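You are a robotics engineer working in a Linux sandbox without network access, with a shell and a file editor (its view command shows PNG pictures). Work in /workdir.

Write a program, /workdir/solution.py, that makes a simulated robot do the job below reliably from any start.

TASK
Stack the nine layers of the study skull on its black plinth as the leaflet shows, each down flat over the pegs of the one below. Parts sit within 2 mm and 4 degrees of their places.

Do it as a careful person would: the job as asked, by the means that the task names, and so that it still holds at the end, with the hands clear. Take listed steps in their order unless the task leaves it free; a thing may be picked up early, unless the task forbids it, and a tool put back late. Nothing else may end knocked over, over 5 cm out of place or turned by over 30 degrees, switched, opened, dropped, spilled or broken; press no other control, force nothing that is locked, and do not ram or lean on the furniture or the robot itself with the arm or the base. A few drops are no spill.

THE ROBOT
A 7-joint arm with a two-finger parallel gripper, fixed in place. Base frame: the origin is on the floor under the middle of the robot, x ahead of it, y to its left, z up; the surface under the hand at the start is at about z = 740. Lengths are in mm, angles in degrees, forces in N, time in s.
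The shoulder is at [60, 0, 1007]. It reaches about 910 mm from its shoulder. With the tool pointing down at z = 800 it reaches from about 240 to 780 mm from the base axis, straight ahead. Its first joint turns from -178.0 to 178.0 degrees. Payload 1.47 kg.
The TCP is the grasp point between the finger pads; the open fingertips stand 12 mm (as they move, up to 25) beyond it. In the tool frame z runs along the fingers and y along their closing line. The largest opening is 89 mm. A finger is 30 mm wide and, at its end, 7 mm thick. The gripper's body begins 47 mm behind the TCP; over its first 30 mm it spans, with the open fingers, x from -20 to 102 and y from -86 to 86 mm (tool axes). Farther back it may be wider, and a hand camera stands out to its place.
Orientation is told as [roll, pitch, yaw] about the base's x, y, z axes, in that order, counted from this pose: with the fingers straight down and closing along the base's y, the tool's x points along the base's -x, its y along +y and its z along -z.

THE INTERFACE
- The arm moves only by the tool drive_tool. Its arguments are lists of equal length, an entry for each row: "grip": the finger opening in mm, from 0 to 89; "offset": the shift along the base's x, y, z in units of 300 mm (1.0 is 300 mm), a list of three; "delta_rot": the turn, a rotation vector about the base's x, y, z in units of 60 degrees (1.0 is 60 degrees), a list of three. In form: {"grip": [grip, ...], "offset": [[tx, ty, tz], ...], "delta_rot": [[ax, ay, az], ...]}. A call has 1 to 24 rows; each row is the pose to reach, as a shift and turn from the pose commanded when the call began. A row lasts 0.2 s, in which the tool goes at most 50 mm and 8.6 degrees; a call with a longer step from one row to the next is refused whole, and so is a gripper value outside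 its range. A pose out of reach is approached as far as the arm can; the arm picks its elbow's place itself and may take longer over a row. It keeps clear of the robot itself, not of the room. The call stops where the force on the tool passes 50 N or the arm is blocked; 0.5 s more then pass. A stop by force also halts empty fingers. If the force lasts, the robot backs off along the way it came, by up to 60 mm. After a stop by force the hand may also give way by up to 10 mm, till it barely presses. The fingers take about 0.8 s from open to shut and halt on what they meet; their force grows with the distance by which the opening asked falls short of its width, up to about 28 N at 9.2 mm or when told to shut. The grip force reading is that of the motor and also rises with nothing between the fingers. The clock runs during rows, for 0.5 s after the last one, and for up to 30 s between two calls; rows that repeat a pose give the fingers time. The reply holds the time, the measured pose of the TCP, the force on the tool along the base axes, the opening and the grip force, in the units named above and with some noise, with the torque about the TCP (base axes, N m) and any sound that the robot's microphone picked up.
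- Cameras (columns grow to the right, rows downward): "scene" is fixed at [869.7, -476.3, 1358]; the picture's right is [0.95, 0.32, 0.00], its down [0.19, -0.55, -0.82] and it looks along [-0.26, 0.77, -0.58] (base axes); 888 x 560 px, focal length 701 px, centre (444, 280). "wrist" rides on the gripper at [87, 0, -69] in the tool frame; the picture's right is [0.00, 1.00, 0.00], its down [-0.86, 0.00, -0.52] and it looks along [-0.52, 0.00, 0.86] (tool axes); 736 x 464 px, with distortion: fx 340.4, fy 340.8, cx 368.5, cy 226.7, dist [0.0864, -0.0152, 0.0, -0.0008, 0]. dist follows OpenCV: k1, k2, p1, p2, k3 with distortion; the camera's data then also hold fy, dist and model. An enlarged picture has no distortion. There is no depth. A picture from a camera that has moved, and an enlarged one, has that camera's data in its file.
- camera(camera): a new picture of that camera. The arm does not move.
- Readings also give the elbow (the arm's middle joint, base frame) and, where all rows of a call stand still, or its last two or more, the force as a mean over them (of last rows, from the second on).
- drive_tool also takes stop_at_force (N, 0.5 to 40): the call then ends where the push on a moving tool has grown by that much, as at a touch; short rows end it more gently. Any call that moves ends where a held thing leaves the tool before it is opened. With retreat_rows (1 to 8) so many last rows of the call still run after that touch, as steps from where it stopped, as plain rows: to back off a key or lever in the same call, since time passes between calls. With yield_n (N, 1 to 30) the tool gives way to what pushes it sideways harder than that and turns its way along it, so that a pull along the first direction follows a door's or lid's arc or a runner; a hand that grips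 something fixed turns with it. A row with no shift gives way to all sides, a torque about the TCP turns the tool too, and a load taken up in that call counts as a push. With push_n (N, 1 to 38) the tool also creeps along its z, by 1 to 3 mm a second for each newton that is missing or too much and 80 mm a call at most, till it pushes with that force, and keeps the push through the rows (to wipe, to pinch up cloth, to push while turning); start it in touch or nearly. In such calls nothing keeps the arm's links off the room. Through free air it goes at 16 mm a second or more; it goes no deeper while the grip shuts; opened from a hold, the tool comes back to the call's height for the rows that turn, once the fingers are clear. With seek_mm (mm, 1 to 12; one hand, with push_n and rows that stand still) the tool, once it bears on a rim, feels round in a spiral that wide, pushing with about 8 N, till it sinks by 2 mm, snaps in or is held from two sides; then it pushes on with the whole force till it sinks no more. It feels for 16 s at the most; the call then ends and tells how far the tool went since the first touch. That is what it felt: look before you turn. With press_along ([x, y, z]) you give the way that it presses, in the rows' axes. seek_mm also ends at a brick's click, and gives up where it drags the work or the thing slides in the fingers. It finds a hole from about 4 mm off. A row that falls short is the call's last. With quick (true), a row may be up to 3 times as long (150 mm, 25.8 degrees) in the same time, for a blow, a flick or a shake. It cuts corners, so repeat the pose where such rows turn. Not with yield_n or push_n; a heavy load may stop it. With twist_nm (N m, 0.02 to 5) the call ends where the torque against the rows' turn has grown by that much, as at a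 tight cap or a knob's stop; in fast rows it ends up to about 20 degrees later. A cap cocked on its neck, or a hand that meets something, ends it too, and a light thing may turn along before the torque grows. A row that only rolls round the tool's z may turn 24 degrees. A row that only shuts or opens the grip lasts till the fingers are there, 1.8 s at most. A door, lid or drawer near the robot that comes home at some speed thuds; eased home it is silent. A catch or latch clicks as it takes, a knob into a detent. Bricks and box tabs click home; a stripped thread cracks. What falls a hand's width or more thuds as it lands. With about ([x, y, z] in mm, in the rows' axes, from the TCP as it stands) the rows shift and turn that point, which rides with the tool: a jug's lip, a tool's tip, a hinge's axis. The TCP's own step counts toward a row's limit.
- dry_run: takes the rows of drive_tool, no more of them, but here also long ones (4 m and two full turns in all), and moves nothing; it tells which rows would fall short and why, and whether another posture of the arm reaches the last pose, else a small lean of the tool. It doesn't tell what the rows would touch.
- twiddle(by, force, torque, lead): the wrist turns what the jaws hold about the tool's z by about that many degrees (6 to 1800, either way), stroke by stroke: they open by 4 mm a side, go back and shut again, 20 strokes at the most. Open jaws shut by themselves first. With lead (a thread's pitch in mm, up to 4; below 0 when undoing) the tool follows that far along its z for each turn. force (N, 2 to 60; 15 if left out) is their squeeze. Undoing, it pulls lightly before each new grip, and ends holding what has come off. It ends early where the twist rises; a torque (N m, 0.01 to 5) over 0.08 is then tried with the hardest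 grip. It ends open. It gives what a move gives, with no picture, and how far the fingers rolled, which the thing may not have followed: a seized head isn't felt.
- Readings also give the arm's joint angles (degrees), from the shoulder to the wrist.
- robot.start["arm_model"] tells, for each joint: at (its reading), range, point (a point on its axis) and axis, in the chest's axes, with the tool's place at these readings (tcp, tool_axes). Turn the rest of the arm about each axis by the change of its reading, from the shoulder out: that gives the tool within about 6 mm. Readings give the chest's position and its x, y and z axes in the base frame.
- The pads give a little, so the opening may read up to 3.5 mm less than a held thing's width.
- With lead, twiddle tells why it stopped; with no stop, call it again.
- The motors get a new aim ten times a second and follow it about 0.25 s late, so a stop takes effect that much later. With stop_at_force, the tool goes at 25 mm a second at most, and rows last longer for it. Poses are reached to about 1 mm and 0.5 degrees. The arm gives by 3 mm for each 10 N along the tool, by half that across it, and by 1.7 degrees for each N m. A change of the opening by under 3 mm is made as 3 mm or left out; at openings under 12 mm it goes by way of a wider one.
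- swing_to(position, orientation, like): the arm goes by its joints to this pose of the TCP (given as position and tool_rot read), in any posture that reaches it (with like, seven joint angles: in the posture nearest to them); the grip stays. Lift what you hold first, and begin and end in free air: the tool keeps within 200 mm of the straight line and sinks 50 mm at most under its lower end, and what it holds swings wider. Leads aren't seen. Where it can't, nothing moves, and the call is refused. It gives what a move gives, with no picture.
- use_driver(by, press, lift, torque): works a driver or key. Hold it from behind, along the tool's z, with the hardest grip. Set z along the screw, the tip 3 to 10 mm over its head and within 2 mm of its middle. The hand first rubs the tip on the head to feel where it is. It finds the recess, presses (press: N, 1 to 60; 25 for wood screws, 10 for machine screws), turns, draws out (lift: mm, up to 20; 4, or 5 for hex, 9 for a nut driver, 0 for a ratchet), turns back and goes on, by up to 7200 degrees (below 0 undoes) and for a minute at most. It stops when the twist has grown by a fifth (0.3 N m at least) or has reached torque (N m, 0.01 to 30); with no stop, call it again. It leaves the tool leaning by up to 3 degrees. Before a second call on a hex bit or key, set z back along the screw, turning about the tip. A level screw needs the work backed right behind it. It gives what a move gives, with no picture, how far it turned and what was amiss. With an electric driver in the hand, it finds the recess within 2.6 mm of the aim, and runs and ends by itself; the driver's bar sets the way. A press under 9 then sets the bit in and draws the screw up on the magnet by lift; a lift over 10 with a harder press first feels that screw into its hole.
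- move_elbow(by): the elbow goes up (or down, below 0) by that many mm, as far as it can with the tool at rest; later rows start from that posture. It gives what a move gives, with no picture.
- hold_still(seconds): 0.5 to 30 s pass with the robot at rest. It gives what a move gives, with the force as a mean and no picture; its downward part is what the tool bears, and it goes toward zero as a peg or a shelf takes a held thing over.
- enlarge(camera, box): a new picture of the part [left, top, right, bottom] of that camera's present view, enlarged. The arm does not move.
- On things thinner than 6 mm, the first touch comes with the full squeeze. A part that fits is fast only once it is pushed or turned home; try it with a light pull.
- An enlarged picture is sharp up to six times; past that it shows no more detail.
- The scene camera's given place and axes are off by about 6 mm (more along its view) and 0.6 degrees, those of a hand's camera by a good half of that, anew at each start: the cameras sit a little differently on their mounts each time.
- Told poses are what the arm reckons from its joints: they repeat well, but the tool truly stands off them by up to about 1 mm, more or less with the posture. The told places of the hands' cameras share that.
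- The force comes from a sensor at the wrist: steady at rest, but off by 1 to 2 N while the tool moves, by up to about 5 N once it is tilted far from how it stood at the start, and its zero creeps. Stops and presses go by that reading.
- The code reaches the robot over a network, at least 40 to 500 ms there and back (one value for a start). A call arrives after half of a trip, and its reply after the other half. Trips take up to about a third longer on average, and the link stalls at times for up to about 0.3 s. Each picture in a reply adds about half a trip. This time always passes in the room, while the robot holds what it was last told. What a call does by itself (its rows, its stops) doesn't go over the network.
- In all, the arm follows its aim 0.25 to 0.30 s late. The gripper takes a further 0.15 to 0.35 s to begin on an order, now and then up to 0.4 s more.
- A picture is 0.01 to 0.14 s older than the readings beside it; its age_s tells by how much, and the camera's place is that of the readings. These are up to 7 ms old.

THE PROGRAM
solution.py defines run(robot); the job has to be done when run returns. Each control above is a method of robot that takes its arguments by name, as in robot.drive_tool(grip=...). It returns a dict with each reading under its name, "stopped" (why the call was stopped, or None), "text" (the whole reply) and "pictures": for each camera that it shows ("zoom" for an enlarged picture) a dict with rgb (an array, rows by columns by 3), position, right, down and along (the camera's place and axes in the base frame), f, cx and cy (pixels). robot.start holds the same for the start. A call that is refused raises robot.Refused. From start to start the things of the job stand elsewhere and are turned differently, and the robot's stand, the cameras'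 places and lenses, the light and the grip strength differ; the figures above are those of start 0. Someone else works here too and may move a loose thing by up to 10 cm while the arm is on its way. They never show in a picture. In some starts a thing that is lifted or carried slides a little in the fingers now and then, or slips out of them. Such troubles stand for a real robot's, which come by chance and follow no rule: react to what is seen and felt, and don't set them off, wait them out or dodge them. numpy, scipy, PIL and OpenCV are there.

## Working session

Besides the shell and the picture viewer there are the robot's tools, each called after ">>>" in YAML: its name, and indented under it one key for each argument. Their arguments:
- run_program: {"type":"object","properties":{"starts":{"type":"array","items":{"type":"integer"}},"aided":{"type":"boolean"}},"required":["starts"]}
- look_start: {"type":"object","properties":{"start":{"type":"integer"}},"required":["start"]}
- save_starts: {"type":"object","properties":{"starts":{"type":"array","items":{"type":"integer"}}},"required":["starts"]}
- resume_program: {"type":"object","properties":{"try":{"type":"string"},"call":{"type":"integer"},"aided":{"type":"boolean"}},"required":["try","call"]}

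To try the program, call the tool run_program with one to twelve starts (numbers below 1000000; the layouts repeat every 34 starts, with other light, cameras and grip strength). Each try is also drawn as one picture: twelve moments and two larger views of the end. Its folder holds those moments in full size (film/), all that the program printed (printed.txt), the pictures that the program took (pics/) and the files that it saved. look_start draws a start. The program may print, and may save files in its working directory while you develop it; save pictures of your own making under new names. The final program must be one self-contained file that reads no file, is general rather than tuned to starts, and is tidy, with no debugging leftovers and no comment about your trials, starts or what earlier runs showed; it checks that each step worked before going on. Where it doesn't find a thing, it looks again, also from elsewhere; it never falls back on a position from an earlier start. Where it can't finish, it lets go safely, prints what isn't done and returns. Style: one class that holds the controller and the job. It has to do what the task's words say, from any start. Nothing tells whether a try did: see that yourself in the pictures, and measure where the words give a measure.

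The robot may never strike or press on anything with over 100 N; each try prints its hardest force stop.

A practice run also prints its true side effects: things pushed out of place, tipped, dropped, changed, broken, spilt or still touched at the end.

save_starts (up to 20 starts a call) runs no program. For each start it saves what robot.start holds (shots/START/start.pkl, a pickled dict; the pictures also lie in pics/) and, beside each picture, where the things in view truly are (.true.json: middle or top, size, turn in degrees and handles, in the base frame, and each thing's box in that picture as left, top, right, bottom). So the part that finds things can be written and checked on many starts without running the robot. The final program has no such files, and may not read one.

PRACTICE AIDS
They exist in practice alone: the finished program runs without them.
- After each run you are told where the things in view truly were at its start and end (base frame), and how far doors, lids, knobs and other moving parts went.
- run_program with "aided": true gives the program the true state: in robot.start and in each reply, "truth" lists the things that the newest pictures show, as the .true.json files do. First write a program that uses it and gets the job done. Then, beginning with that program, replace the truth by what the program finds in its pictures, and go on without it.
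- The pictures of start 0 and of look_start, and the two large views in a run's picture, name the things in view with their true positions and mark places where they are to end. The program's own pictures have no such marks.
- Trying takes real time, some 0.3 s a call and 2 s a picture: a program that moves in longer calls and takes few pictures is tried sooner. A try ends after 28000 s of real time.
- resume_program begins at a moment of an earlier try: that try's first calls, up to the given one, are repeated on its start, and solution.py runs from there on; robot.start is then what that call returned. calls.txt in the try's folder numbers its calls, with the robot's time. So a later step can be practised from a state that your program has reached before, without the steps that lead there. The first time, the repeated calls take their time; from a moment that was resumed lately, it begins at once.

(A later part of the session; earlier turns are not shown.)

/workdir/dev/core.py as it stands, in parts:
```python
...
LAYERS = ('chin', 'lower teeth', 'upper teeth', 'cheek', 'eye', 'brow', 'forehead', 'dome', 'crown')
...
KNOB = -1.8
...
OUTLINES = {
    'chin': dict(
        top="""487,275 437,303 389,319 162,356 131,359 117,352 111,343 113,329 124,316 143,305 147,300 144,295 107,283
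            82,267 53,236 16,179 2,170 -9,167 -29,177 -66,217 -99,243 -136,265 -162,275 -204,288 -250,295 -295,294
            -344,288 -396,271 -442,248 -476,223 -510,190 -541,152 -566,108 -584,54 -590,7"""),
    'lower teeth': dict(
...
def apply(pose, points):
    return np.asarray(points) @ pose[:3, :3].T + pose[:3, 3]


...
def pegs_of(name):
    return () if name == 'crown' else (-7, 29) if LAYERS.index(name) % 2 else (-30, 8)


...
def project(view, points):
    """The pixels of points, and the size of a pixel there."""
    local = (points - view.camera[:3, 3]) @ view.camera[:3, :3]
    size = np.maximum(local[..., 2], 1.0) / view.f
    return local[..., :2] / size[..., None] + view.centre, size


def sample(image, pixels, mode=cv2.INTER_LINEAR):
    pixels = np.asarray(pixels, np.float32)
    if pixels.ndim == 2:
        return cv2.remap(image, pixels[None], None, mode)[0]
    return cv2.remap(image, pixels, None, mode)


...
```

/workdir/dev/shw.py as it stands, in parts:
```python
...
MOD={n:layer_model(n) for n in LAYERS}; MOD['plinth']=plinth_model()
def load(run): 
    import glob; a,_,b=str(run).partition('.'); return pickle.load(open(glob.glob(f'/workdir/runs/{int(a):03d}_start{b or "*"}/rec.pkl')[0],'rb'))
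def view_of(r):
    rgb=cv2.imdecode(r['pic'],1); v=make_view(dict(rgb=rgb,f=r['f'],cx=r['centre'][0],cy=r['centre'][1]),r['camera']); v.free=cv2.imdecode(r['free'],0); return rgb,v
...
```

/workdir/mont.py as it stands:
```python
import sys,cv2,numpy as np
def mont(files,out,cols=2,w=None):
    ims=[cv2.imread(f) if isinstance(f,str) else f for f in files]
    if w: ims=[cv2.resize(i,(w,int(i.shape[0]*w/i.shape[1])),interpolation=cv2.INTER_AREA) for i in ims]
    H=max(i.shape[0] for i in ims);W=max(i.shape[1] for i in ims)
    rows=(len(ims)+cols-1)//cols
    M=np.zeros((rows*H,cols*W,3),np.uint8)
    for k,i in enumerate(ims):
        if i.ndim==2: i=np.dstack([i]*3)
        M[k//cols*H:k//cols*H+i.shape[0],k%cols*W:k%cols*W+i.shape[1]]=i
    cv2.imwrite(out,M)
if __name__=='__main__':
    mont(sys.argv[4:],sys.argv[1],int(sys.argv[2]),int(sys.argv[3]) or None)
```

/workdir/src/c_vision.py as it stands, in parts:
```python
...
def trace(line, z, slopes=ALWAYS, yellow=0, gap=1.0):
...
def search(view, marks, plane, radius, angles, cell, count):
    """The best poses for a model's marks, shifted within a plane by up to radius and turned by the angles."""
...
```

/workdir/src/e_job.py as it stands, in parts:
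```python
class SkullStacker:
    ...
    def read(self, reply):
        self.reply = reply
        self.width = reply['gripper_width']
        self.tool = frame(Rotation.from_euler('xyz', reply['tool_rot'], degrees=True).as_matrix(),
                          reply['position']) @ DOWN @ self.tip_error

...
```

```bash
cd /workdir && cat > dev/t_slips.py <<'E'
import glob,re,numpy as np,sys,pickle
n=0;runs=0
for d in sorted(glob.glob('runs/*/trace.txt')):
    if int(d[5:8])<int(sys.argv[1]): continue
    L=open(d).read().split('\n'); runs+=1
    try: R=pickle.load(open(d.replace('trace.txt','rec.pkl'),'rb')); P=[r['found'] for r in R if r['name'] in('plinth','pegs') and r['found'] is not None][-1][:2,3]
    except Exception: continue
    lastw=0; name=''
    for i,l in enumerate(L):
        if l.startswith('PICK'): name=l[5:]
        if 'held thing left' in l and not any(x.startswith('FAULT') for x in L[i-4:i]) and 'held thing left' not in ''.join(L[i-2:i]):
            p=np.array(eval(re.search(r'(\[.*?\])',l).group(1))); prev=[x for x in L[:i] if not x.startswith('   .') and not x.startswith('   T')][-1]
            k=sum(1 for x in L[L.index(prev,max(i-12,0)) if prev in L[max(i-12,0):i] else i:i] if x.startswith('   .'))
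            print(d[5:-10],name,'rows',l.split()[3],re.search(r'in row (\d+)',l).group(1),'dist',round(np.linalg.norm(p[:2]-P)),'z',p[2],'after',prev[:28],'+',k); n+=1
print(n,runs)
E
python3 dev/t_slips.py 11
```

```text
011_start0 upper teeth rows 12 9 dist 172 z 816.6 after SET ASIDE + 0
011_start0 eye rows 19 9 dist 158 z 846.7 after  feel_down left 0.16 xy [0.2 + 2
011_start0 brow rows 19 8 dist 122 z 857.1 after  feel_down left 0.36 xy [-0. + 2
011_start1 forehead rows 21 14 dist 172 z 878.6 after  feel_down left 0.59 xy [-0. + 2
012_start19 upper teeth rows 6 4 dist 332 z 801.9 after  feel_down left -0.03 xy [ 0 + 1
012_start22 cheek rows 22 4 dist 164 z 835.3 after  feel_down left -0.29 xy [ 0 + 2
012_start22 brow rows 22 4 dist 275 z 810.6 after  feel_down left 0.08 xy [0.0 + 2
017_start0 crown rows 6 6 dist 393 z 802.7 after  feel_down left -0.74 xy [0. + 1
017_start0 crown rows 22 8 dist 218 z 871.8 after  feel_down left 0.01 xy [-0. + 2
017_start21 brow rows 21 17 dist 107 z 896.2 after  feel_down left -0.26 xy [ 0 + 2
017_start21 brow rows 8 3 dist 39 z 877.8 after  M 49 measure_stack eye sup  + 0
017_start22 upper teeth rows 6 6 dist 305 z 793.6 after  feel_down left -0.34 xy [0. + 1
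017_start22 brow rows 22 11 dist 146 z 856.5 after  feel_down left -0.15 xy [ 0 + 2
018_start0 forehead rows 15 6 dist 266 z 852.2 after  feel_down left 0.17 xy [-0. + 2
018_start0 forehead rows 13 8 dist 151 z 892.2 after  feel_down left -0.54 xy [ 0 + 2
018_start0 forehead rows 11 4 dist 174 z 879.0 after  feel_down left 0.54 xy [0.2 + 2
018_start9 lower teeth rows 22 6 dist 195 z 810.4 after  feel_down left -0.42 xy [-0 + 2
018_start9 forehead rows 22 5 dist 300 z 819.9 after  feel_down left 0.07 xy [ 0. + 2
019_start1 brow rows 22 4 dist 293 z 807.8 after  feel_down left 0.45 xy [0.2 + 2
019_start1 dome rows 15 12 dist 115 z 924.8 after  feel_down left 0.7 xy [ 0.1 + 2
019_start1 dome rows 12 5 dist 149 z 899.5 after SET ASIDE + 0
019_start15 dome rows 6 3 dist 202 z 801.1 after TROUBLE + 0
019_start32 forehead rows 22 4 dist 342 z 826.8 after  feel_down left 0.23 xy [-0. + 2
019_start32 crown rows 22 20 dist 172 z 915.4 after  feel_down left 0.01 xy [-0. + 2
021_start9 cheek rows 20 4 dist 162 z 834.8 after  feel_down left 0.18 xy [-0. + 2
021_start9 forehead rows 22 17 dist 68 z 880.4 after  feel_down left 0.09 xy [0.1 + 2
023_start8 lower teeth rows 22 6 dist 131 z 813.6 after  feel_down left 0.8 xy [ 0.2 + 2
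023_start8 cheek rows 10 7 dist 115 z 880.2 after  feel_down left -0.03 xy [0. + 2
023_start8 forehead rows 14 10 dist 121 z 905.3 after  feel_down left -0.03 xy [-0 + 2
023_start8 forehead rows 6 6 dist 160 z 792.4 after  feel_down left 0.6 xy [-0.5 + 1
023_start8 dome rows 21 15 dist 158 z 907.7 after  feel_down left -0.2 xy [0.5 + 2
31 44
```

```bash
cd /workdir && for s in 3 6 8 14 19 21; do echo == $s; grep -v "^   \." runs/023_start$s/trace.txt | grep -v NONE | awk '/FAULT/{c=0} {c++; if (c<14) print}' | grep -A12 FAULT | grep "FAULT\|locate \|located\|sight \|HOLD\|held\|SURVEY" | tail -12 | cut -c1-150; done; grep -n "blocked" runs/023_start21/trace.txt | head -1
```

```text
== 3
 M 59 locate eye sup 0.97 sc 0.97 vs guess [40.56, 72.79, 0.36][-19.1, -16.23, 98.15] z 740.03 tilt 0.08
 located [441.09, -144.48, 740.09][-0.1, -0.0, -100.31]
 M 60 sight eye sup 0.99 sc 0.89 vs guess [0.12, -0.01, -0.25][0.05, 0.35, -0.07] z 739.84 tilt 0.28
 HOLD x -38.14597896887645 pitch 8 open 24 cost 15.8 firm True direct True r/roll [402. -85.]
 M 61 measure_held eye sup 0.98 sc 0.75 vs guess [0.45, -0.11, -0.15][-0.06, -0.05, 0.05] z 861.41 tilt 0.24
FAULT edge brow
 M 76 locate brow sup 0.61 sc 0.61 vs guess [-70.12, 14.76, 3.02][5.76, -10.3, -121.95] z 747.02 tilt 9.69
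 located [429.58, -145.86, 747.02][5.76, -10.3, -121.95]
 M 77 sight brow sup 0.62 sc 0.53 vs guess [0.03, 0.46, 0.32][0.13, -0.24, -0.05] z 747.42 tilt 9.82
 HOLD x 0 pitch 0 open 24 cost 0.0 firm True direct True r/roll [393.  79.]
 M 78 measure_held brow sup 0.54 sc 0.35 vs guess [-0.18, -0.51, -0.04][-0.16, -0.07, -0.06] z 872.57 tilt 0.21
 M 80 measure_held brow sup 0.54 sc 0.34 vs guess [0.18, 0.07, -0.06][-0.11, 0.1, 0.0] z 823.02 tilt 0.29
== 6
 HOLD x -14 pitch 0 open 24 cost 0.0 firm True direct True r/roll [500.  69.]
FAULT edge forehead
 M 210 locate forehead sup 0.79 sc 0.79 vs guess [-25.84, -23.86, 10.46][-3.13, 15.61, -158.98] z 754.46 tilt 11.26
 M 211 locate forehead sup 0.79 sc 0.79 vs guess [-25.82, -23.86, -1.5][-3.08, 15.62, -158.98] z 754.50 tilt 11.26
 M 212 locate forehead sup 0.79 sc 0.79 vs guess [-25.79, -23.87, -13.46][-3.02, 15.62, -158.99] z 754.54 tilt 11.25
 M 213 locate forehead sup 0.79 sc 0.79 vs guess [-25.76, -23.87, -25.41][-2.94, 15.62, -158.99] z 754.59 tilt 11.24
 M 214 locate forehead sup 0.72 sc 0.72 vs guess [-26.02, -24.35, -37.39][-4.32, 12.47, -159.15] z 754.61 tilt 9.33
 M 215 locate forehead sup 0.69 sc 0.69 vs guess [-40.6, 77.55, -15.91][-10.68, -15.07, -2.63] z 755.22 tilt 12.94
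 M 216 locate forehead sup 0.79 sc 0.79 vs guess [13.88, 81.62, 5.39][-3.11, -17.11, -41.31] z 754.56 tilt 11.35
 M 217 locate forehead sup 0.79 sc 0.79 vs guess [21.97, -110.46, 8.58][5.76, -10.47, -80.13] z 754.49 tilt 11.42
 M 218 locate forehead sup 0.79 sc 0.79 vs guess [-49.13, -105.47, -20.12][15.72, -1.59, -118.35] z 754.51 tilt 11.42
 M 219 locate forehead sup 0.69 sc 0.69 vs guess [83.77, 52.3, -22.39][0.72, -24.85, -31.46] z 755.61 tilt 13.47
== 8
 located [500.71, -53.7, 779.74][16.71, -104.74, -131.62]
 M 130 sight forehead sup 0.94 sc 0.55 vs guess [0.44, 0.39, -0.57][-0.08, -0.56, -0.17] z 779.99 tilt 77.20
 HOLD x -30 pitch 36 open 12 cost 80.8 firm False direct False r/roll [460. 111.]
FAULT edge dome
SURVEY {'dome': 0.78}
SURVEY {'dome': 0.78}
SURVEY {'dome': 0.78}
SURVEY {'dome': 0.78}
SURVEY {'dome': 0.78}
SURVEY {'dome': 0.78}
SURVEY {'dome': 0.78}
 located [501.61, -5.34, 751.75][-0.19, 11.48, -130.17]
== 14
 M 38 locate cheek sup 0.97 sc 0.97 vs guess [34.4, -41.98, 2.51][19.64, -3.04, -105.27] z 764.25 tilt 35.56
 M 39 locate cheek sup 0.97 sc 0.97 vs guess [23.2, -59.47, -10.81][30.77, 9.0, -118.42] z 764.26 tilt 35.56
 located [536.66, -258.51, 764.26][-7.41, 53.33, -167.8]
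FAULT edge eye
SURVEY {'eye': 0.65}
SURVEY {'eye': 0.65}
SURVEY {'eye': 0.65}
SURVEY {'eye': 0.65}
SURVEY {'eye': 0.65}
SURVEY {'eye': 0.65}
SURVEY {'eye': 0.68}
 located [503.38, -59.51, 747.29][-3.07, 13.31, -152.08]
== 19
 M 36 sight cheek sup 0.96 sc 0.83 vs guess [-0.67, 0.14, 0.29][0.0, 0.01, 0.07] z 768.90 tilt 40.35
 HOLD x 7.0 pitch 0 open 20 cost 6.2 firm True direct True r/roll [657.  13.]
 M 37 measure_held cheek sup 0.82 sc 0.52 vs guess [-0.06, -0.26, 0.16][0.07, -0.2, -0.16] z 849.70 tilt 0.23
FAULT edge eye
SURVEY {'eye': 0.69}
SURVEY {'eye': 0.69}
SURVEY {'eye': 0.69}
SURVEY {'eye': 0.69}
SURVEY {'eye': 0.69}
SURVEY {'eye': 0.69}
SURVEY {'eye': 0.69}
 located [574.93, 393.07, 748.69][-0.23, 9.83, -144.23]
== 21
 located [513.5, 432.85, 746.76][0.42, 0.46, 43.36]
 M 109 sight forehead sup 0.98 sc 0.84 vs guess [0.61, -1.17, 0.89][-0.24, 0.01, -0.02] z 747.63 tilt 0.42
 HOLD x -14 pitch 0 open 24 cost 0.0 firm True direct True r/roll [614.  -0.]
FAULT edge dome
SURVEY {'dome': 0.5}
SURVEY {'dome': 0.5}
SURVEY {'dome': 0.57}
SURVEY {'dome': 0.57}
SURVEY {'dome': 0.59}
SURVEY {'dome': 0.59}
SURVEY {'dome': 0.59}
 located [463.85, 421.96, 748.98][-8.13, -2.78, 37.9]
733:   . 560 drive 13 1492.7 [481.9, 155.3, 1139.5] [-0.1, 37.4, -159.8] F [1.0, 3.5, 1.1] w 88.4 ff 0.0 q [159, 39, -149, 132, 34, 48, -25] stopped in row 6: the arm was blocked (arm near the robot's body); the commanded pose is now the measured one stops so far: 1 stopped in row 6: the arm was blocked (arm near the robot's body); the commanded pose is now the measured one
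```

```bash
cd /workdir && cat > dev/t_flip.py <<'E'
import sys,glob; sys.path[:0]=['/workdir','/workdir/dev']
from shw import *
from multiprocessing import Pool
np.set_printoptions(precision=2,suppress=True,linewidth=220)
def one(d):
    R=pickle.load(open(d,'rb')); o=[]; seen=set()
    for i,r in enumerate(R):
        if r['who'] in('sight','locate') and r['found'] is not None and r['name'] in LAYERS:
            key=r['pic'][:3000].tobytes()
            if key in seen: continue
            seen.add(key); v=view_of(r)[1]; m=MOD[r['name']]; P=r['found']
            y=lambda pts:sample(v.shades[1],project(v,apply(P,pts))[0])
            brass=m[m[:,7]>0,:3].copy(); c=np.array([[min(pegs_of(r['name']) or [KNOB],key=lambda x:abs(x-p[0])),0] for p in brass]); brass[:,:2]=(brass[:,:2]+c)/2
            bone=m[m[:,7]==0]; bone=np.c_[bone[:,:2]-2*bone[:,3:5],bone[:,2]]
            t=r['truth'].get(r['name'],{}).get('tilt',0)
            o.append((d[5:-8],i,r['name'],t,np.percentile(y(brass),75),np.median(y(bone))))
    return o
if __name__=='__main__':
    with Pool(2) as p: A=sum(p.map(one,sorted(glob.glob('runs/01[789]*/rec.pkl')+glob.glob('runs/02[123]*/rec.pkl'))),[])
    up=[a for a in A if a[3]<100]; dn=[a for a in A if a[3]>=100]
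    f=lambda a:a[4]-a[5]
    print(len(up),np.percentile([f(a) for a in up],[0,1,5,50,100])); print(len(dn),np.percentile([f(a) for a in dn],[0,50,95,100]))
    for a in sorted(up,key=f)[:12]: print(a)
    for a in sorted(dn,key=f)[-5:]: print(a)
E
time python3 dev/t_flip.py; python3 - <<'E'
import sys; sys.path[:0]=['/workdir/dev']
from core import *
for n in LAYERS:
    print(n,{k:[(len(p.split()),p.split()[0],p.split()[-1]) for p in t.split(';')] for k,t in OUTLINES[n].items()})
E
```

```text
596 [ 94.45 104.44 109.77 125.8  175.58]
103 [ 0.    2.71 12.91 25.99]
('019_start15', 116, 'dome', 0, np.float32(152.7965), np.float32(58.34194))
('017_start0', 56, 'crown', 0, np.float32(128.76993), np.float32(33.328804))
('017_start0', 59, 'crown', 0, np.float32(139.08792), np.float32(39.686657))
('023_start21', 2, 'eye', 0, np.float32(180.29831), np.float32(76.77225))
('017_start21', 2, 'eye', 0, np.float32(180.88815), np.float32(77.17291))
('017_start21', 39, 'brow', 6, np.float32(173.43506), np.float32(69.51424))
('023_start21', 4, 'eye', 0, np.float32(180.72377), np.float32(76.26019))
('017_start21', 4, 'eye', 0, np.float32(180.97595), np.float32(76.26049))
('019_start15', 38, 'lower teeth', 0, np.float32(178.10564), np.float32(73.10997))
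('023_start6', 41, 'eye', 0, np.float32(177.24576), np.float32(72.09814))
('023_start6', 49, 'eye', 11, np.float32(177.54692), np.float32(71.69513))
('019_start2', 78, 'forehead', 6, np.float32(178.89297), np.float32(72.87417))
('023_start19', 71, 'eye', 180, np.float32(56.96489), np.float32(43.838387))
('023_start19', 99, 'eye', 180, np.float32(55.889313), np.float32(42.274284))
('023_start19', 175, 'eye', 180, np.float32(56.077656), np.float32(42.02425))
('023_start21', 96, 'forehead', 169, np.float32(57.42007), np.float32(34.327435))
('023_start21', 101, 'forehead', 169, np.float32(86.55758), np.float32(60.57155))
chin {'top': [(35, '487,275', '-590,7')]}
lower teeth {'top': [(3, '775,3', '773,51'), (5, '767,77', '688,190'), (13, '665,204', '426,319'), (46, '430,344', '-585,0'), (18, '255,223', '254,223'), (26, '-184,233', '-184,233')]}
upper teeth {'top': [(17, '-87,369', '-756,4'), (18, '555,123', '130,451'), (3, '589,34', '569,100'), (16, '141,403', '-53,353'), (34, '-303,70', '-303,70')]}
cheek {'top': [(11, '609,5', '592,98'), (27, '441,432', '-653,3'), (19, '554,237', '531,296'), (28, '-157,342', '-158,343')]}
eye {'top': [(22, '265,386', '-735,4'), (17, '484,23', '370,336'), (29, '-288,70', '-288,70')]}
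brow {'top': [(4, '498,74', '465,279'), (4, '442,293', '380,297'), (18, '354,316', '-561,2'), (31, '-58,366', '-58,366')]}
forehead {'brim': [(3, '-561,107', '-560,58'), (3, '344,1', '315,155'), (15, '232,274', '-485,226')], 'top': [(28, '-70,315', '-70,315')], 'foot': [(29, '390,1', '-671,4')]}
dome {'top': [(23, '-37,-70', '-37,-69'), (22, '105,232', '104,233')], 'foot': [(47, '-456,-17', '-456,-17')]}
crown {'foot': [(43, '-28,292', '-27,293')]}
real	0m6.760s
user	0m10.128s
sys	0m1.264s
```

```bash
cd /workdir && cat mk.sh && wc -l src/*.py dev/outlines.py && cat src/a_head.py src/c_vision.py
```

```text
#!/bin/bash
cd /workdir
cat src/a_head.py dev/outlines.py src/c_vision.py src/d_hand.py src/e_job.py > dev/core.py
if [ "$1" = final ]; then cat dev/core.py src/f_run.py > solution.py; else cat dev/core.py dev/wrap.py $2 > solution.py; fi
python3 -m py_compile solution.py && wc -l solution.py
   31 src/a_head.py
  307 src/c_vision.py
   82 src/d_hand.py
  709 src/e_job.py
    4 src/f_run.py
   68 dev/outlines.py
 1201 total
"""Stacks the nine layers of the study skull on its plinth.

The hand camera finds each part by its outline. A layer is taken by its middle bar, measured again in the
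fingers, lined up with the pegs below and lowered by feel. Lengths are in mm, angles in degrees, poses are
4 x 4 matrices. A layer's frame lies on its underside, midway between its holes, with x toward the face;
the plinth's frame lies on its top, midway between its pegs.
"""
from contextlib import suppress
from itertools import product
from types import SimpleNamespace

import cv2
import numpy as np
from scipy import fft
from scipy.optimize import least_squares
from scipy.spatial.transform import Rotation

LAYERS = ('chin', 'lower teeth', 'upper teeth', 'cheek', 'eye', 'brow', 'forehead', 'dome', 'crown')
THICKNESS = 11.2
PEG_HEIGHT = 7.0
KNOB = -1.8
PLINTH_HEIGHT = 16.0
BOARD_HEIGHT = 8.0
TABLE = 740.0
LEAFLET_LEAN = 30.0
ASIDE = 115.0
TROUBLES_PER_LAYER = 10
UPRIGHT = (5, 0.02, 0.02, 3)

# Outlines in tenths of a mm, with the material on their left: 'top' on the upper face, 'foot' on the
# underside, 'brim' where the upper face meets a sloping side. All but dome and crown are mirrored in y.


# ---- Geometry

def turn(vector):
    return cv2.Rodrigues(np.radians(np.asarray(vector, float)))[0]


def turn_of(matrix):
    return Rotation.from_matrix(matrix[:3, :3]).as_rotvec(degrees=True)


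def frame(rotation=np.eye(3), place=(0, 0, 0)):
    pose = np.eye(4)
    pose[:3, :3], pose[:3, 3] = rotation, place
    return pose


def shift(x=0.0, y=0.0, z=0.0):
    return frame(place=(x, y, z))


def spin(x=0.0, y=0.0, z=0.0):
    return frame(turn((x, y, z)))


def inverse(pose):
    return np.linalg.inv(pose)


def apply(pose, points):
    return np.asarray(points) @ pose[:3, :3].T + pose[:3, 3]


def heading(vector):
    return np.degrees(np.arctan2(vector[1], vector[0]))


def wrap(angle):
    return (angle + 180) % 360 - 180


def tilt_of(pose):
    return np.degrees(np.arccos(min(abs(pose[2, 2]), 1.0)))


def levelled(pose, z=None):
    return shift(*pose[:2, 3], pose[2, 3] if z is None else z) @ spin(z=heading(pose[:3, 0]))


def difference(a, b):
    """The distance and the angle between two poses."""
    return np.linalg.norm(a[:3, 3] - b[:3, 3]), np.linalg.norm(turn_of(inverse(a) @ b))


def faces(plane, point):
    """Whether a point sees the upper side of a plane, and not at a grazing angle."""
    local = apply(inverse(plane), point)
    return local[2] > 0.35 * np.linalg.norm(local)


def touching_planes(points, tilt):
    """Planes of one tilt that rest on the points from all sides, each as a pose at its touch."""
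    turns = [spin(z=azimuth) @ spin(y=tilt) for azimuth in np.arange(0, 360, 15 / np.sin(np.radians(tilt)))]
    return [shift(*points[(points @ pose[:3, 2]).argmax()]) @ pose for pose in turns]


def corners(*spans):
    return np.array(list(product(*spans)), float)


def box_distance(points, low, high):
    """The distance of the nearest point from a box; below zero inside it."""
    out = np.maximum(np.subtract(low, points), np.subtract(points, high))
    return (np.linalg.norm(np.maximum(out, 0), axis=-1) + np.minimum(out.max(-1), 0)).min()


# ---- Edge models. A row holds a point (x, y, z), the normal (x, y) toward the darker side, the range of
# the sight line's slope along that normal in which the edge shows, and 1 where it is yellow, not bright.

ALWAYS = (-99, 99)


def trace(line, z, slopes=ALWAYS, yellow=0, gap=1.0):
    line = np.asarray(line, float)
    run = np.r_[0, np.cumsum(np.linalg.norm(np.diff(line, axis=0), axis=1))]
    count = max(int(run[-1] / gap), 1)
    marks = (np.arange(count) + 0.5) * run[-1] / count
    behind, points, ahead = (np.c_[np.interp(marks + d, run, line[:, 0]), np.interp(marks + d, run, line[:, 1])]
                             for d in (-0.5, 0, 0.5))
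    along = (ahead - behind) / np.linalg.norm(ahead - behind, axis=1)[:, None]
    return np.c_[points, np.full(count, z), along[:, 1], -along[:, 0], np.tile([*slopes, yellow], (count, 1))]


def ring(x, z, radius, slopes=ALWAYS, yellow=0, count=24):
    """A disc's edge, or with a radius below zero a hole's."""
    angles = np.arange(count) * 2 * np.pi / count
    out = np.c_[np.cos(angles), np.sin(angles)]
    return np.c_[[x, 0] + abs(radius) * out, np.full(count, z), np.sign(radius) * out,
                 np.tile([*slopes, yellow], (count, 1))]


def rectangle(back, front, half):
    return [(back, -half), (front, -half), (front, half), (back, half), (back, -half)]


def peg(x, z, radius=3.0):
    return np.vstack([ring(x, z, radius, (-99, 0), 1), ring(x, z + 2, radius, (-0.1, 0.1), 1, 48)])


def pegs_of(name):
    return () if name == 'crown' else (-7, 29) if LAYERS.index(name) % 2 else (-30, 8)


def layer_model(name):
    foot_shows = {'forehead': 0.05, 'dome': 0.3, 'crown': 0.8}
    rows = []
    for kind, text in OUTLINES[name].items():
        z, slopes = {'top': (THICKNESS, ALWAYS), 'brim': (THICKNESS, (0.55, 99)),
                     'foot': (0.3 * (name == 'crown'), (-99, foot_shows.get(name)))}[kind]
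        for piece in text.split(';'):
            line = np.array([pair.split(',') for pair in piece.split()], float) / 10
            rows.append(trace(line, z, slopes))
            if name not in ('dome', 'crown'):
                rows.append(trace(line[::-1] * [1, -1], z, slopes))
    if name == 'crown':
        rows += [ring(KNOB, z, 6.85, (-0.06, 0.06), 1, 96) for z in (19, 21, 23, 25)]
        rows += [ring(KNOB, 26, 6.7, (0.1, 0.4), 1, 48), ring(KNOB, 29.3, 5.5, (0.5, 99), 1, 48)]
    else:
        holes = (-19, 19) if LAYERS.index(name) % 2 else (-18, 18)
        rows += [ring(x, THICKNESS, -3.3) for x in holes] + [peg(x, THICKNESS) for x in pegs_of(name)]
    return np.vstack(rows)


def pegs_model():
    """What is yellow on the plinth: its pegs, which look slimmer on black, and its label."""
    return np.vstack([peg(-18, 0, 2.6), peg(18, 0, 2.6), trace(rectangle(78.65, 93.6, 35.55), -0.2, yellow=1)])


def plinth_model():
    body = rectangle(-80.85, 94.8, 54.85)[::-1]
    return np.vstack([trace(body, -1, (-99, -0.08), gap=2), trace(body, 1 - PLINTH_HEIGHT, (0.15, 99), gap=2),
                      pegs_model()])


def leaflet_model():
    """The sheet's border, in a frame at the middle of its foot with x up the sheet."""
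    return trace(rectangle(10, 307, 210), 0, gap=5)


def marks_of(name, model):
    """The edges by which a thing is searched for, in a few level planes."""
    if name == 'leaflet':
        back = np.tan(np.radians(LEAFLET_LEAN))
        rows = [trace([(9 * back, 210), (9 * back, -210)], 9, gap=5)]
        rows += [trace([(266 * back, -210), (266 * back, 210)], 266, gap=5)]
        rows += [trace([(z * back + 8 * side, 210 * side), (z * back - 8 * side, 210 * side)], z)
                 for z in (40, 90, 140, 190, 240) for side in (-1, 1)]
        return np.vstack(rows)
    marks = model[(model[:, 5] < -9) & ((model[:, 7] == 0) | (model[:, 6] > 9))]
    return np.vstack([marks, ring(KNOB, 23, 6.9, yellow=1, count=60)]) if name == 'crown' else marks


def seat(index):
    """A layer's place in the plinth's frame."""
    return shift(-11.0 * (index % 2), 0, index * THICKNESS)


# ---- Pictures

def make_view(picture, camera):
    rgb = cv2.GaussianBlur(picture['rgb'].astype(np.float32), (0, 0), 0.8)
    red, green, blue = cv2.split(rgb)
    shades = [1.2 * red + 0.3 * green - 0.5 * blue, 255 * (red - blue) / (red + 25)]
    slopes = np.dstack([cv2.Sobel(s, cv2.CV_32F, dx, 1 - dx, scale=1 / 8) for s in shades for dx in (1, 0)])
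    free = np.zeros(rgb.shape[:2], np.uint8)
    free[4:-4, 4:-4] = 1
    return SimpleNamespace(camera=camera, f=picture['f'], centre=np.array([picture['cx'], picture['cy']]),
                           shades=shades, slopes=slopes, free=free)


def camera_of(picture):
    left, _, right = np.linalg.svd(np.array([picture['right'], picture['down'], picture['along']]).T)
    return frame(left @ right, picture['position'])


def project(view, points):
    """The pixels of points, and the size of a pixel there."""
    local = (points - view.camera[:3, 3]) @ view.camera[:3, :3]
    size = np.maximum(local[..., 2], 1.0) / view.f
    return local[..., :2] / size[..., None] + view.centre, size


def sample(image, pixels, mode=cv2.INTER_LINEAR):
    pixels = np.asarray(pixels, np.float32)
    if pixels.ndim == 2:
        return cv2.remap(image, pixels[None], None, mode)[0]
    return cv2.remap(image, pixels, None, mode)


def blank_out(view, points):
    """Leaves out of the view what a convex body with these corners hides."""
    pixels = np.clip(project(view, points)[0], -20000, 20000).astype(np.int32)
    cv2.fillConvexPoly(view.free, cv2.convexHull(pixels), 0)


def find_edges(view, model, pose, reach):
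    """Looks across the model's visible edges. Each edge found is a plane through the camera."""
    eye = apply(inverse(pose), view.camera[:3, 3])
    ray = model[:, :3] - eye
    slope = (ray[:, :2] * model[:, 3:5]).sum(1) / np.maximum(-ray[:, 2], 1e-3)
    facing = (slope >= model[:, 5]) & (slope <= model[:, 6])
    points = apply(pose, model[:, :3])
    pixels, size = project(view, points)
    seen = facing & (sample(view.free, pixels, cv2.INTER_NEAREST) > 0)
    if seen.sum() < 20:
        return None
    rows, points, pixels, size = model[seen], points[seen], pixels[seen], size[seen]
    along = project(view, points + 0.1 * np.c_[-rows[:, 4], rows[:, 3]] @ pose[:3, :2].T)[0] - pixels
    normal = np.c_[-along[:, 1], along[:, 0]] / (np.linalg.norm(along, axis=1)[:, None] + 1e-9)
    half = int(np.clip(reach / np.median(size), 3, 60))
    steps = np.arange(-half - 1, half + 2)
    line = pixels[:, None] + steps[None, :, None] * normal[:, None]
    rise = sample(view.slopes, line)
    rise = np.where(rows[:, 7, None, None] > 0, rise[..., 2:], rise[..., :2])
    fall = -(rise * normal[:, None]).sum(2)
    skew = np.abs(rise[..., 0] * normal[:, None, 1] - rise[..., 1] * normal[:, None, 0])[:, 1:-1]
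    before, here, after = fall[:, :-2], fall[:, 1:-1], fall[:, 2:]
    peak = (here >= before) & (here > after) & (here > 1.6 * skew)
    peak &= sample(view.free, line[:, 1:-1], cv2.INTER_NEAREST) > 0
    best = (np.where(peak, here, 0) * np.exp(-(steps[1:-1] / half) ** 2)).argmax(1)
    before, here, after, peak = (a[np.arange(len(best)), best] for a in (before, here, after, peak))
    found = peak & (here > max(1.5, 0.1 * np.percentile(here, 75)))
    if found.sum() < 12:
        return None
    offset = best - half + 0.5 * (before - after) / np.minimum(before - 2 * here + after, -1e-6)
    edge = (pixels + offset[:, None] * normal - view.centre) / view.f
    planes = np.c_[normal, -(normal * edge).sum(1)]
    planes /= np.linalg.norm(planes, axis=1)[:, None]
    return SimpleNamespace(points=rows[found, :3], planes=planes[found], size=size[found],
                           seen=int(seen.sum()), facing=int(facing.sum()))


def fit(view, model, guess, spread, reaches=(8, 4, 2, 1, 0.8)):
    """Moves the model onto the view's edges. spread: how far the guess may be off in place, height, tilt, yaw.

    The result's support is the share of the visible edges that were met, its score that of all facing ones.
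    """
    place, height, tilt, yaw = spread
    prior = 1 / np.array([place, place, height, tilt, tilt, yaw]) ** 2
    pose = guess
    for reach in reaches:
        edges = find_edges(view, model, pose, reach)
        if edges is None:
            return SimpleNamespace(pose=guess, support=0.0, score=0.0)
        planes = edges.planes @ view.camera[:3, :3].T
        for scale in (1.0, 0.6, 0.4, 0.25, 0.25):
            points = apply(pose, edges.points)
            miss = ((points - view.camera[:3, 3]) * planes).sum(1) + 0.15 * edges.size
            width = np.maximum(scale * reach, 0.6 * edges.size)
            weight = 1 / (1 + (miss / width) ** 2) ** 2 / (2 * width) ** 2
            effect = np.c_[planes, np.radians(np.cross(points - pose[:3, 3], planes))]
            drift = np.r_[pose[:3, 3] - guess[:3, 3], turn_of(pose[:3, :3] @ guess[:3, :3].T)]
            step = -np.linalg.solve(effect.T @ (effect * weight[:, None]) + np.diag(prior),
                                    effect.T @ (weight * miss) + prior * drift)
            pose = frame(turn(step[3:]) @ pose[:3, :3], pose[:3, 3] + step[:3])
    met = np.abs(miss) < np.maximum(0.35, 0.8 * edges.size)
    return SimpleNamespace(pose=pose, support=met.sum() / edges.seen, score=met.sum() / edges.facing,
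                           points=edges.points[met], planes=edges.planes[met], size=edges.size[met])


def search(view, marks, plane, radius, angles, cell, count):
    """The best poses for a model's marks, shifted within a plane by up to radius and turned by the angles."""
    extent = np.abs(marks[:, :2]).max()
    side = fft.next_fast_len(int(2 * (radius + extent) / cell))
    axis = (np.arange(side) - side // 2) * cell
    x, y = np.meshgrid(axis, axis)
    levels = []
    for z, yellow in np.unique(marks[:, [2, 7]], axis=0):
        pixels, size = project(view, apply(plane, np.dstack([x, y, np.full_like(x, z)])))
        free = cv2.erode(sample(view.free, pixels, cv2.INTER_NEAREST), np.ones((5, 5)))
        if not free.any():
            continue
        shade = cv2.GaussianBlur(view.shades[int(yellow)], (0, 0), 0.4 * cell / np.median(size[free > 0]))
        rise_y, rise_x = np.gradient(cv2.GaussianBlur(sample(shade, pixels), (0, 0), 0.7))
        fall = -(rise_x + 1j * rise_y) * free
        rows = marks[(marks[:, 2] == z) & (marks[:, 7] == yellow)]
        levels.append((fft.fft2((fall / (np.abs(fall) + 8)).astype(np.complex64)),
                       (rows[:, 0] + 1j * rows[:, 1]) / cell, rows[:, 3] + 1j * rows[:, 4]))
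    best, best_angle = np.zeros((side, side)), np.zeros((side, side))
    for angle in angles if levels else ():
        rotor, total = np.exp(1j * np.radians(angle)), 0
        for spectrum, points, normals in levels:
            stamp = np.zeros((side, side), np.complex64)
            at = points * rotor
            np.add.at(stamp, (np.rint(at.imag).astype(int), np.rint(at.real).astype(int)), normals * rotor)
            total = total + spectrum * np.conj(fft.fft2(stamp))
        score = fft.ifft2(total).real
        best_angle[score > best] = angle
        best = np.maximum(best, score)
    best[np.hypot(x, y) > radius] = 0
    poses = []
    while len(poses) < count and best.max() > 0:
        top = np.unravel_index(best.argmax(), best.shape)
        poses.append(plane @ shift(x[top], y[top]) @ spin(z=best_angle[top]))
        best[np.hypot(x - x[top], y - y[top]) < 8 * cell] = 0
    return poses
```

```bash
cd /workdir && cat src/d_hand.py src/f_run.py
```

```text
# ---- The hand

DOWN = np.diag([-1.0, 1, -1, 1])
OUTWARD = np.diag([1.0, -1, -1, 1])
WIDE = 89.0

# Where the fingers may take a layer: its width there, the best x, the ends of the slots beside its bar, and
# how low the tips go.
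HOLDS = {
    'chin': (72, 22, (0, 0), 3.5), 'lower teeth': (14, -16.5, (-32, 0), 4.5),
    'upper teeth': (14, -14, (-54, 18), 4.0), 'cheek': (14, -4, (-46, 28), 3.5), 'eye': (14, -12, (-57, 33), 3.5),
    'brow': (14, 0, (-43, 28), 3.5), 'forehead': (14, -14, (-43, 17), 3.5), 'dome': (14, 9.3, (-6, 24), 5.3),
    'crown': (14, KNOB, (0, 0), 17.5)}


def hand_boxes(opening):
    """The spans of the finger links, the gripper's body, the camera and the wrist, in the tool's frame."""
    links = 53 + 0.38 * opening
    return (((-12, 12), (-links, links), (-100, -36)), ((-25, 25), (-52, 52), (-160, -48)),
            ((-60, 45), (-45, 45), (-240, -83)), ((70, 115), (-50, 50), (-100, -55)),
            ((-60, 60), (-60, 60), (-320, -240)))


def hand_corners(opening):
    return np.vstack([corners(*spans) for spans in hand_boxes(opening)])


def hand_room(points, opening):
    """The gap between the hand behind its fingers and points in the tool's frame."""
    return min(box_distance(points, *zip(*spans)) for spans in hand_boxes(opening))


def tip_length(opening):
    """How far the fingertips stand beyond the TCP."""
    return np.sqrt(55 ** 2 - (opening / 2 - 9) ** 2) - 30


def finger_room(points, opening):
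    """The gap between the fingers and points in the tool's frame."""
    points = np.c_[points[:, 0], np.abs(points[:, 1]) - opening / 2, points[:, 2] - tip_length(opening)]
    return min(box_distance(points, (-16, 0, -60), (16, 7, 0)), box_distance(points, (-9, 0, -60), (9, 13, -9.5)))


def fingers_at(floor, pitch, opening):
    """The tool's pose, leaning toward x, with the lowest corner of the fingertips at the height floor."""
    height = floor + 15 * np.sin(np.radians(pitch))
    return shift(z=height) @ spin(y=-pitch) @ OUTWARD @ shift(z=-tip_length(opening))


def holds_of(name, model):
    """The ways to hold a layer, each with the tool's pose in the layer's frame.

    A peg can be pinched from any side, which serves to fetch a layer but is not firm enough to stack it.
    """
    width, best, (first, last), floor = HOLDS[name]
    outline = model[(model[:, 7] == 0) & (np.abs(model[:, 1]) > 5), :2]
    walls = np.vstack([np.c_[outline, np.full(len(outline), z)] for z in (3, 7, THICKNESS)])
    holds = []
    for yaw, pitch in product(range(0, 360, 30 if name == 'crown' else 180), (0, 8, 16, 24, 30, 36)):
        past_lowest_corner = 15 * np.cos(np.radians(pitch)) * np.cos(np.radians(yaw))
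        for x in (best, *(np.arange(first, last, 4.0) + past_lowest_corner)):
            tool = shift(x) @ spin(z=yaw) @ fingers_at(floor, pitch, width)
            if name in ('chin', 'crown'):
                room, opening = 3.0, width + 14
            else:
                room, opening = max((finger_room(apply(inverse(tool), walls), w), w) for w in (17, 18, 20, 22, 24))
            if room > 0.6:
                cost = pitch + 0.3 * abs(x - best) + 4 * max(2.5 - room, 0)
                holds.append(SimpleNamespace(tool=tool, x=x, opening=opening, width=width, firm=True, cost=cost))
    for x, yaw, pitch in product(pegs_of(name), range(0, 360, 20), (0, 24, 30, 36, 42)):
        beyond = 15 * np.cos(np.radians(pitch)) - 1 if pitch else 0
        tool = shift(x) @ spin(z=yaw) @ shift(beyond) @ fingers_at(THICKNESS, pitch, 6)
        cost = 40 + pitch + 0.3 * abs(x - best)
        holds.append(SimpleNamespace(tool=tool, x=x, opening=12, width=6, firm=False, cost=cost))
    return holds


def blend(a, b, share):
    rotation = turn(share * turn_of(b[:3, :3] @ a[:3, :3].T)) @ a[:3, :3]
    return frame(rotation, a[:3, 3] + share * (b[:3, 3] - a[:3, 3]))


def run(robot):
    SkullStacker(robot).work()
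```

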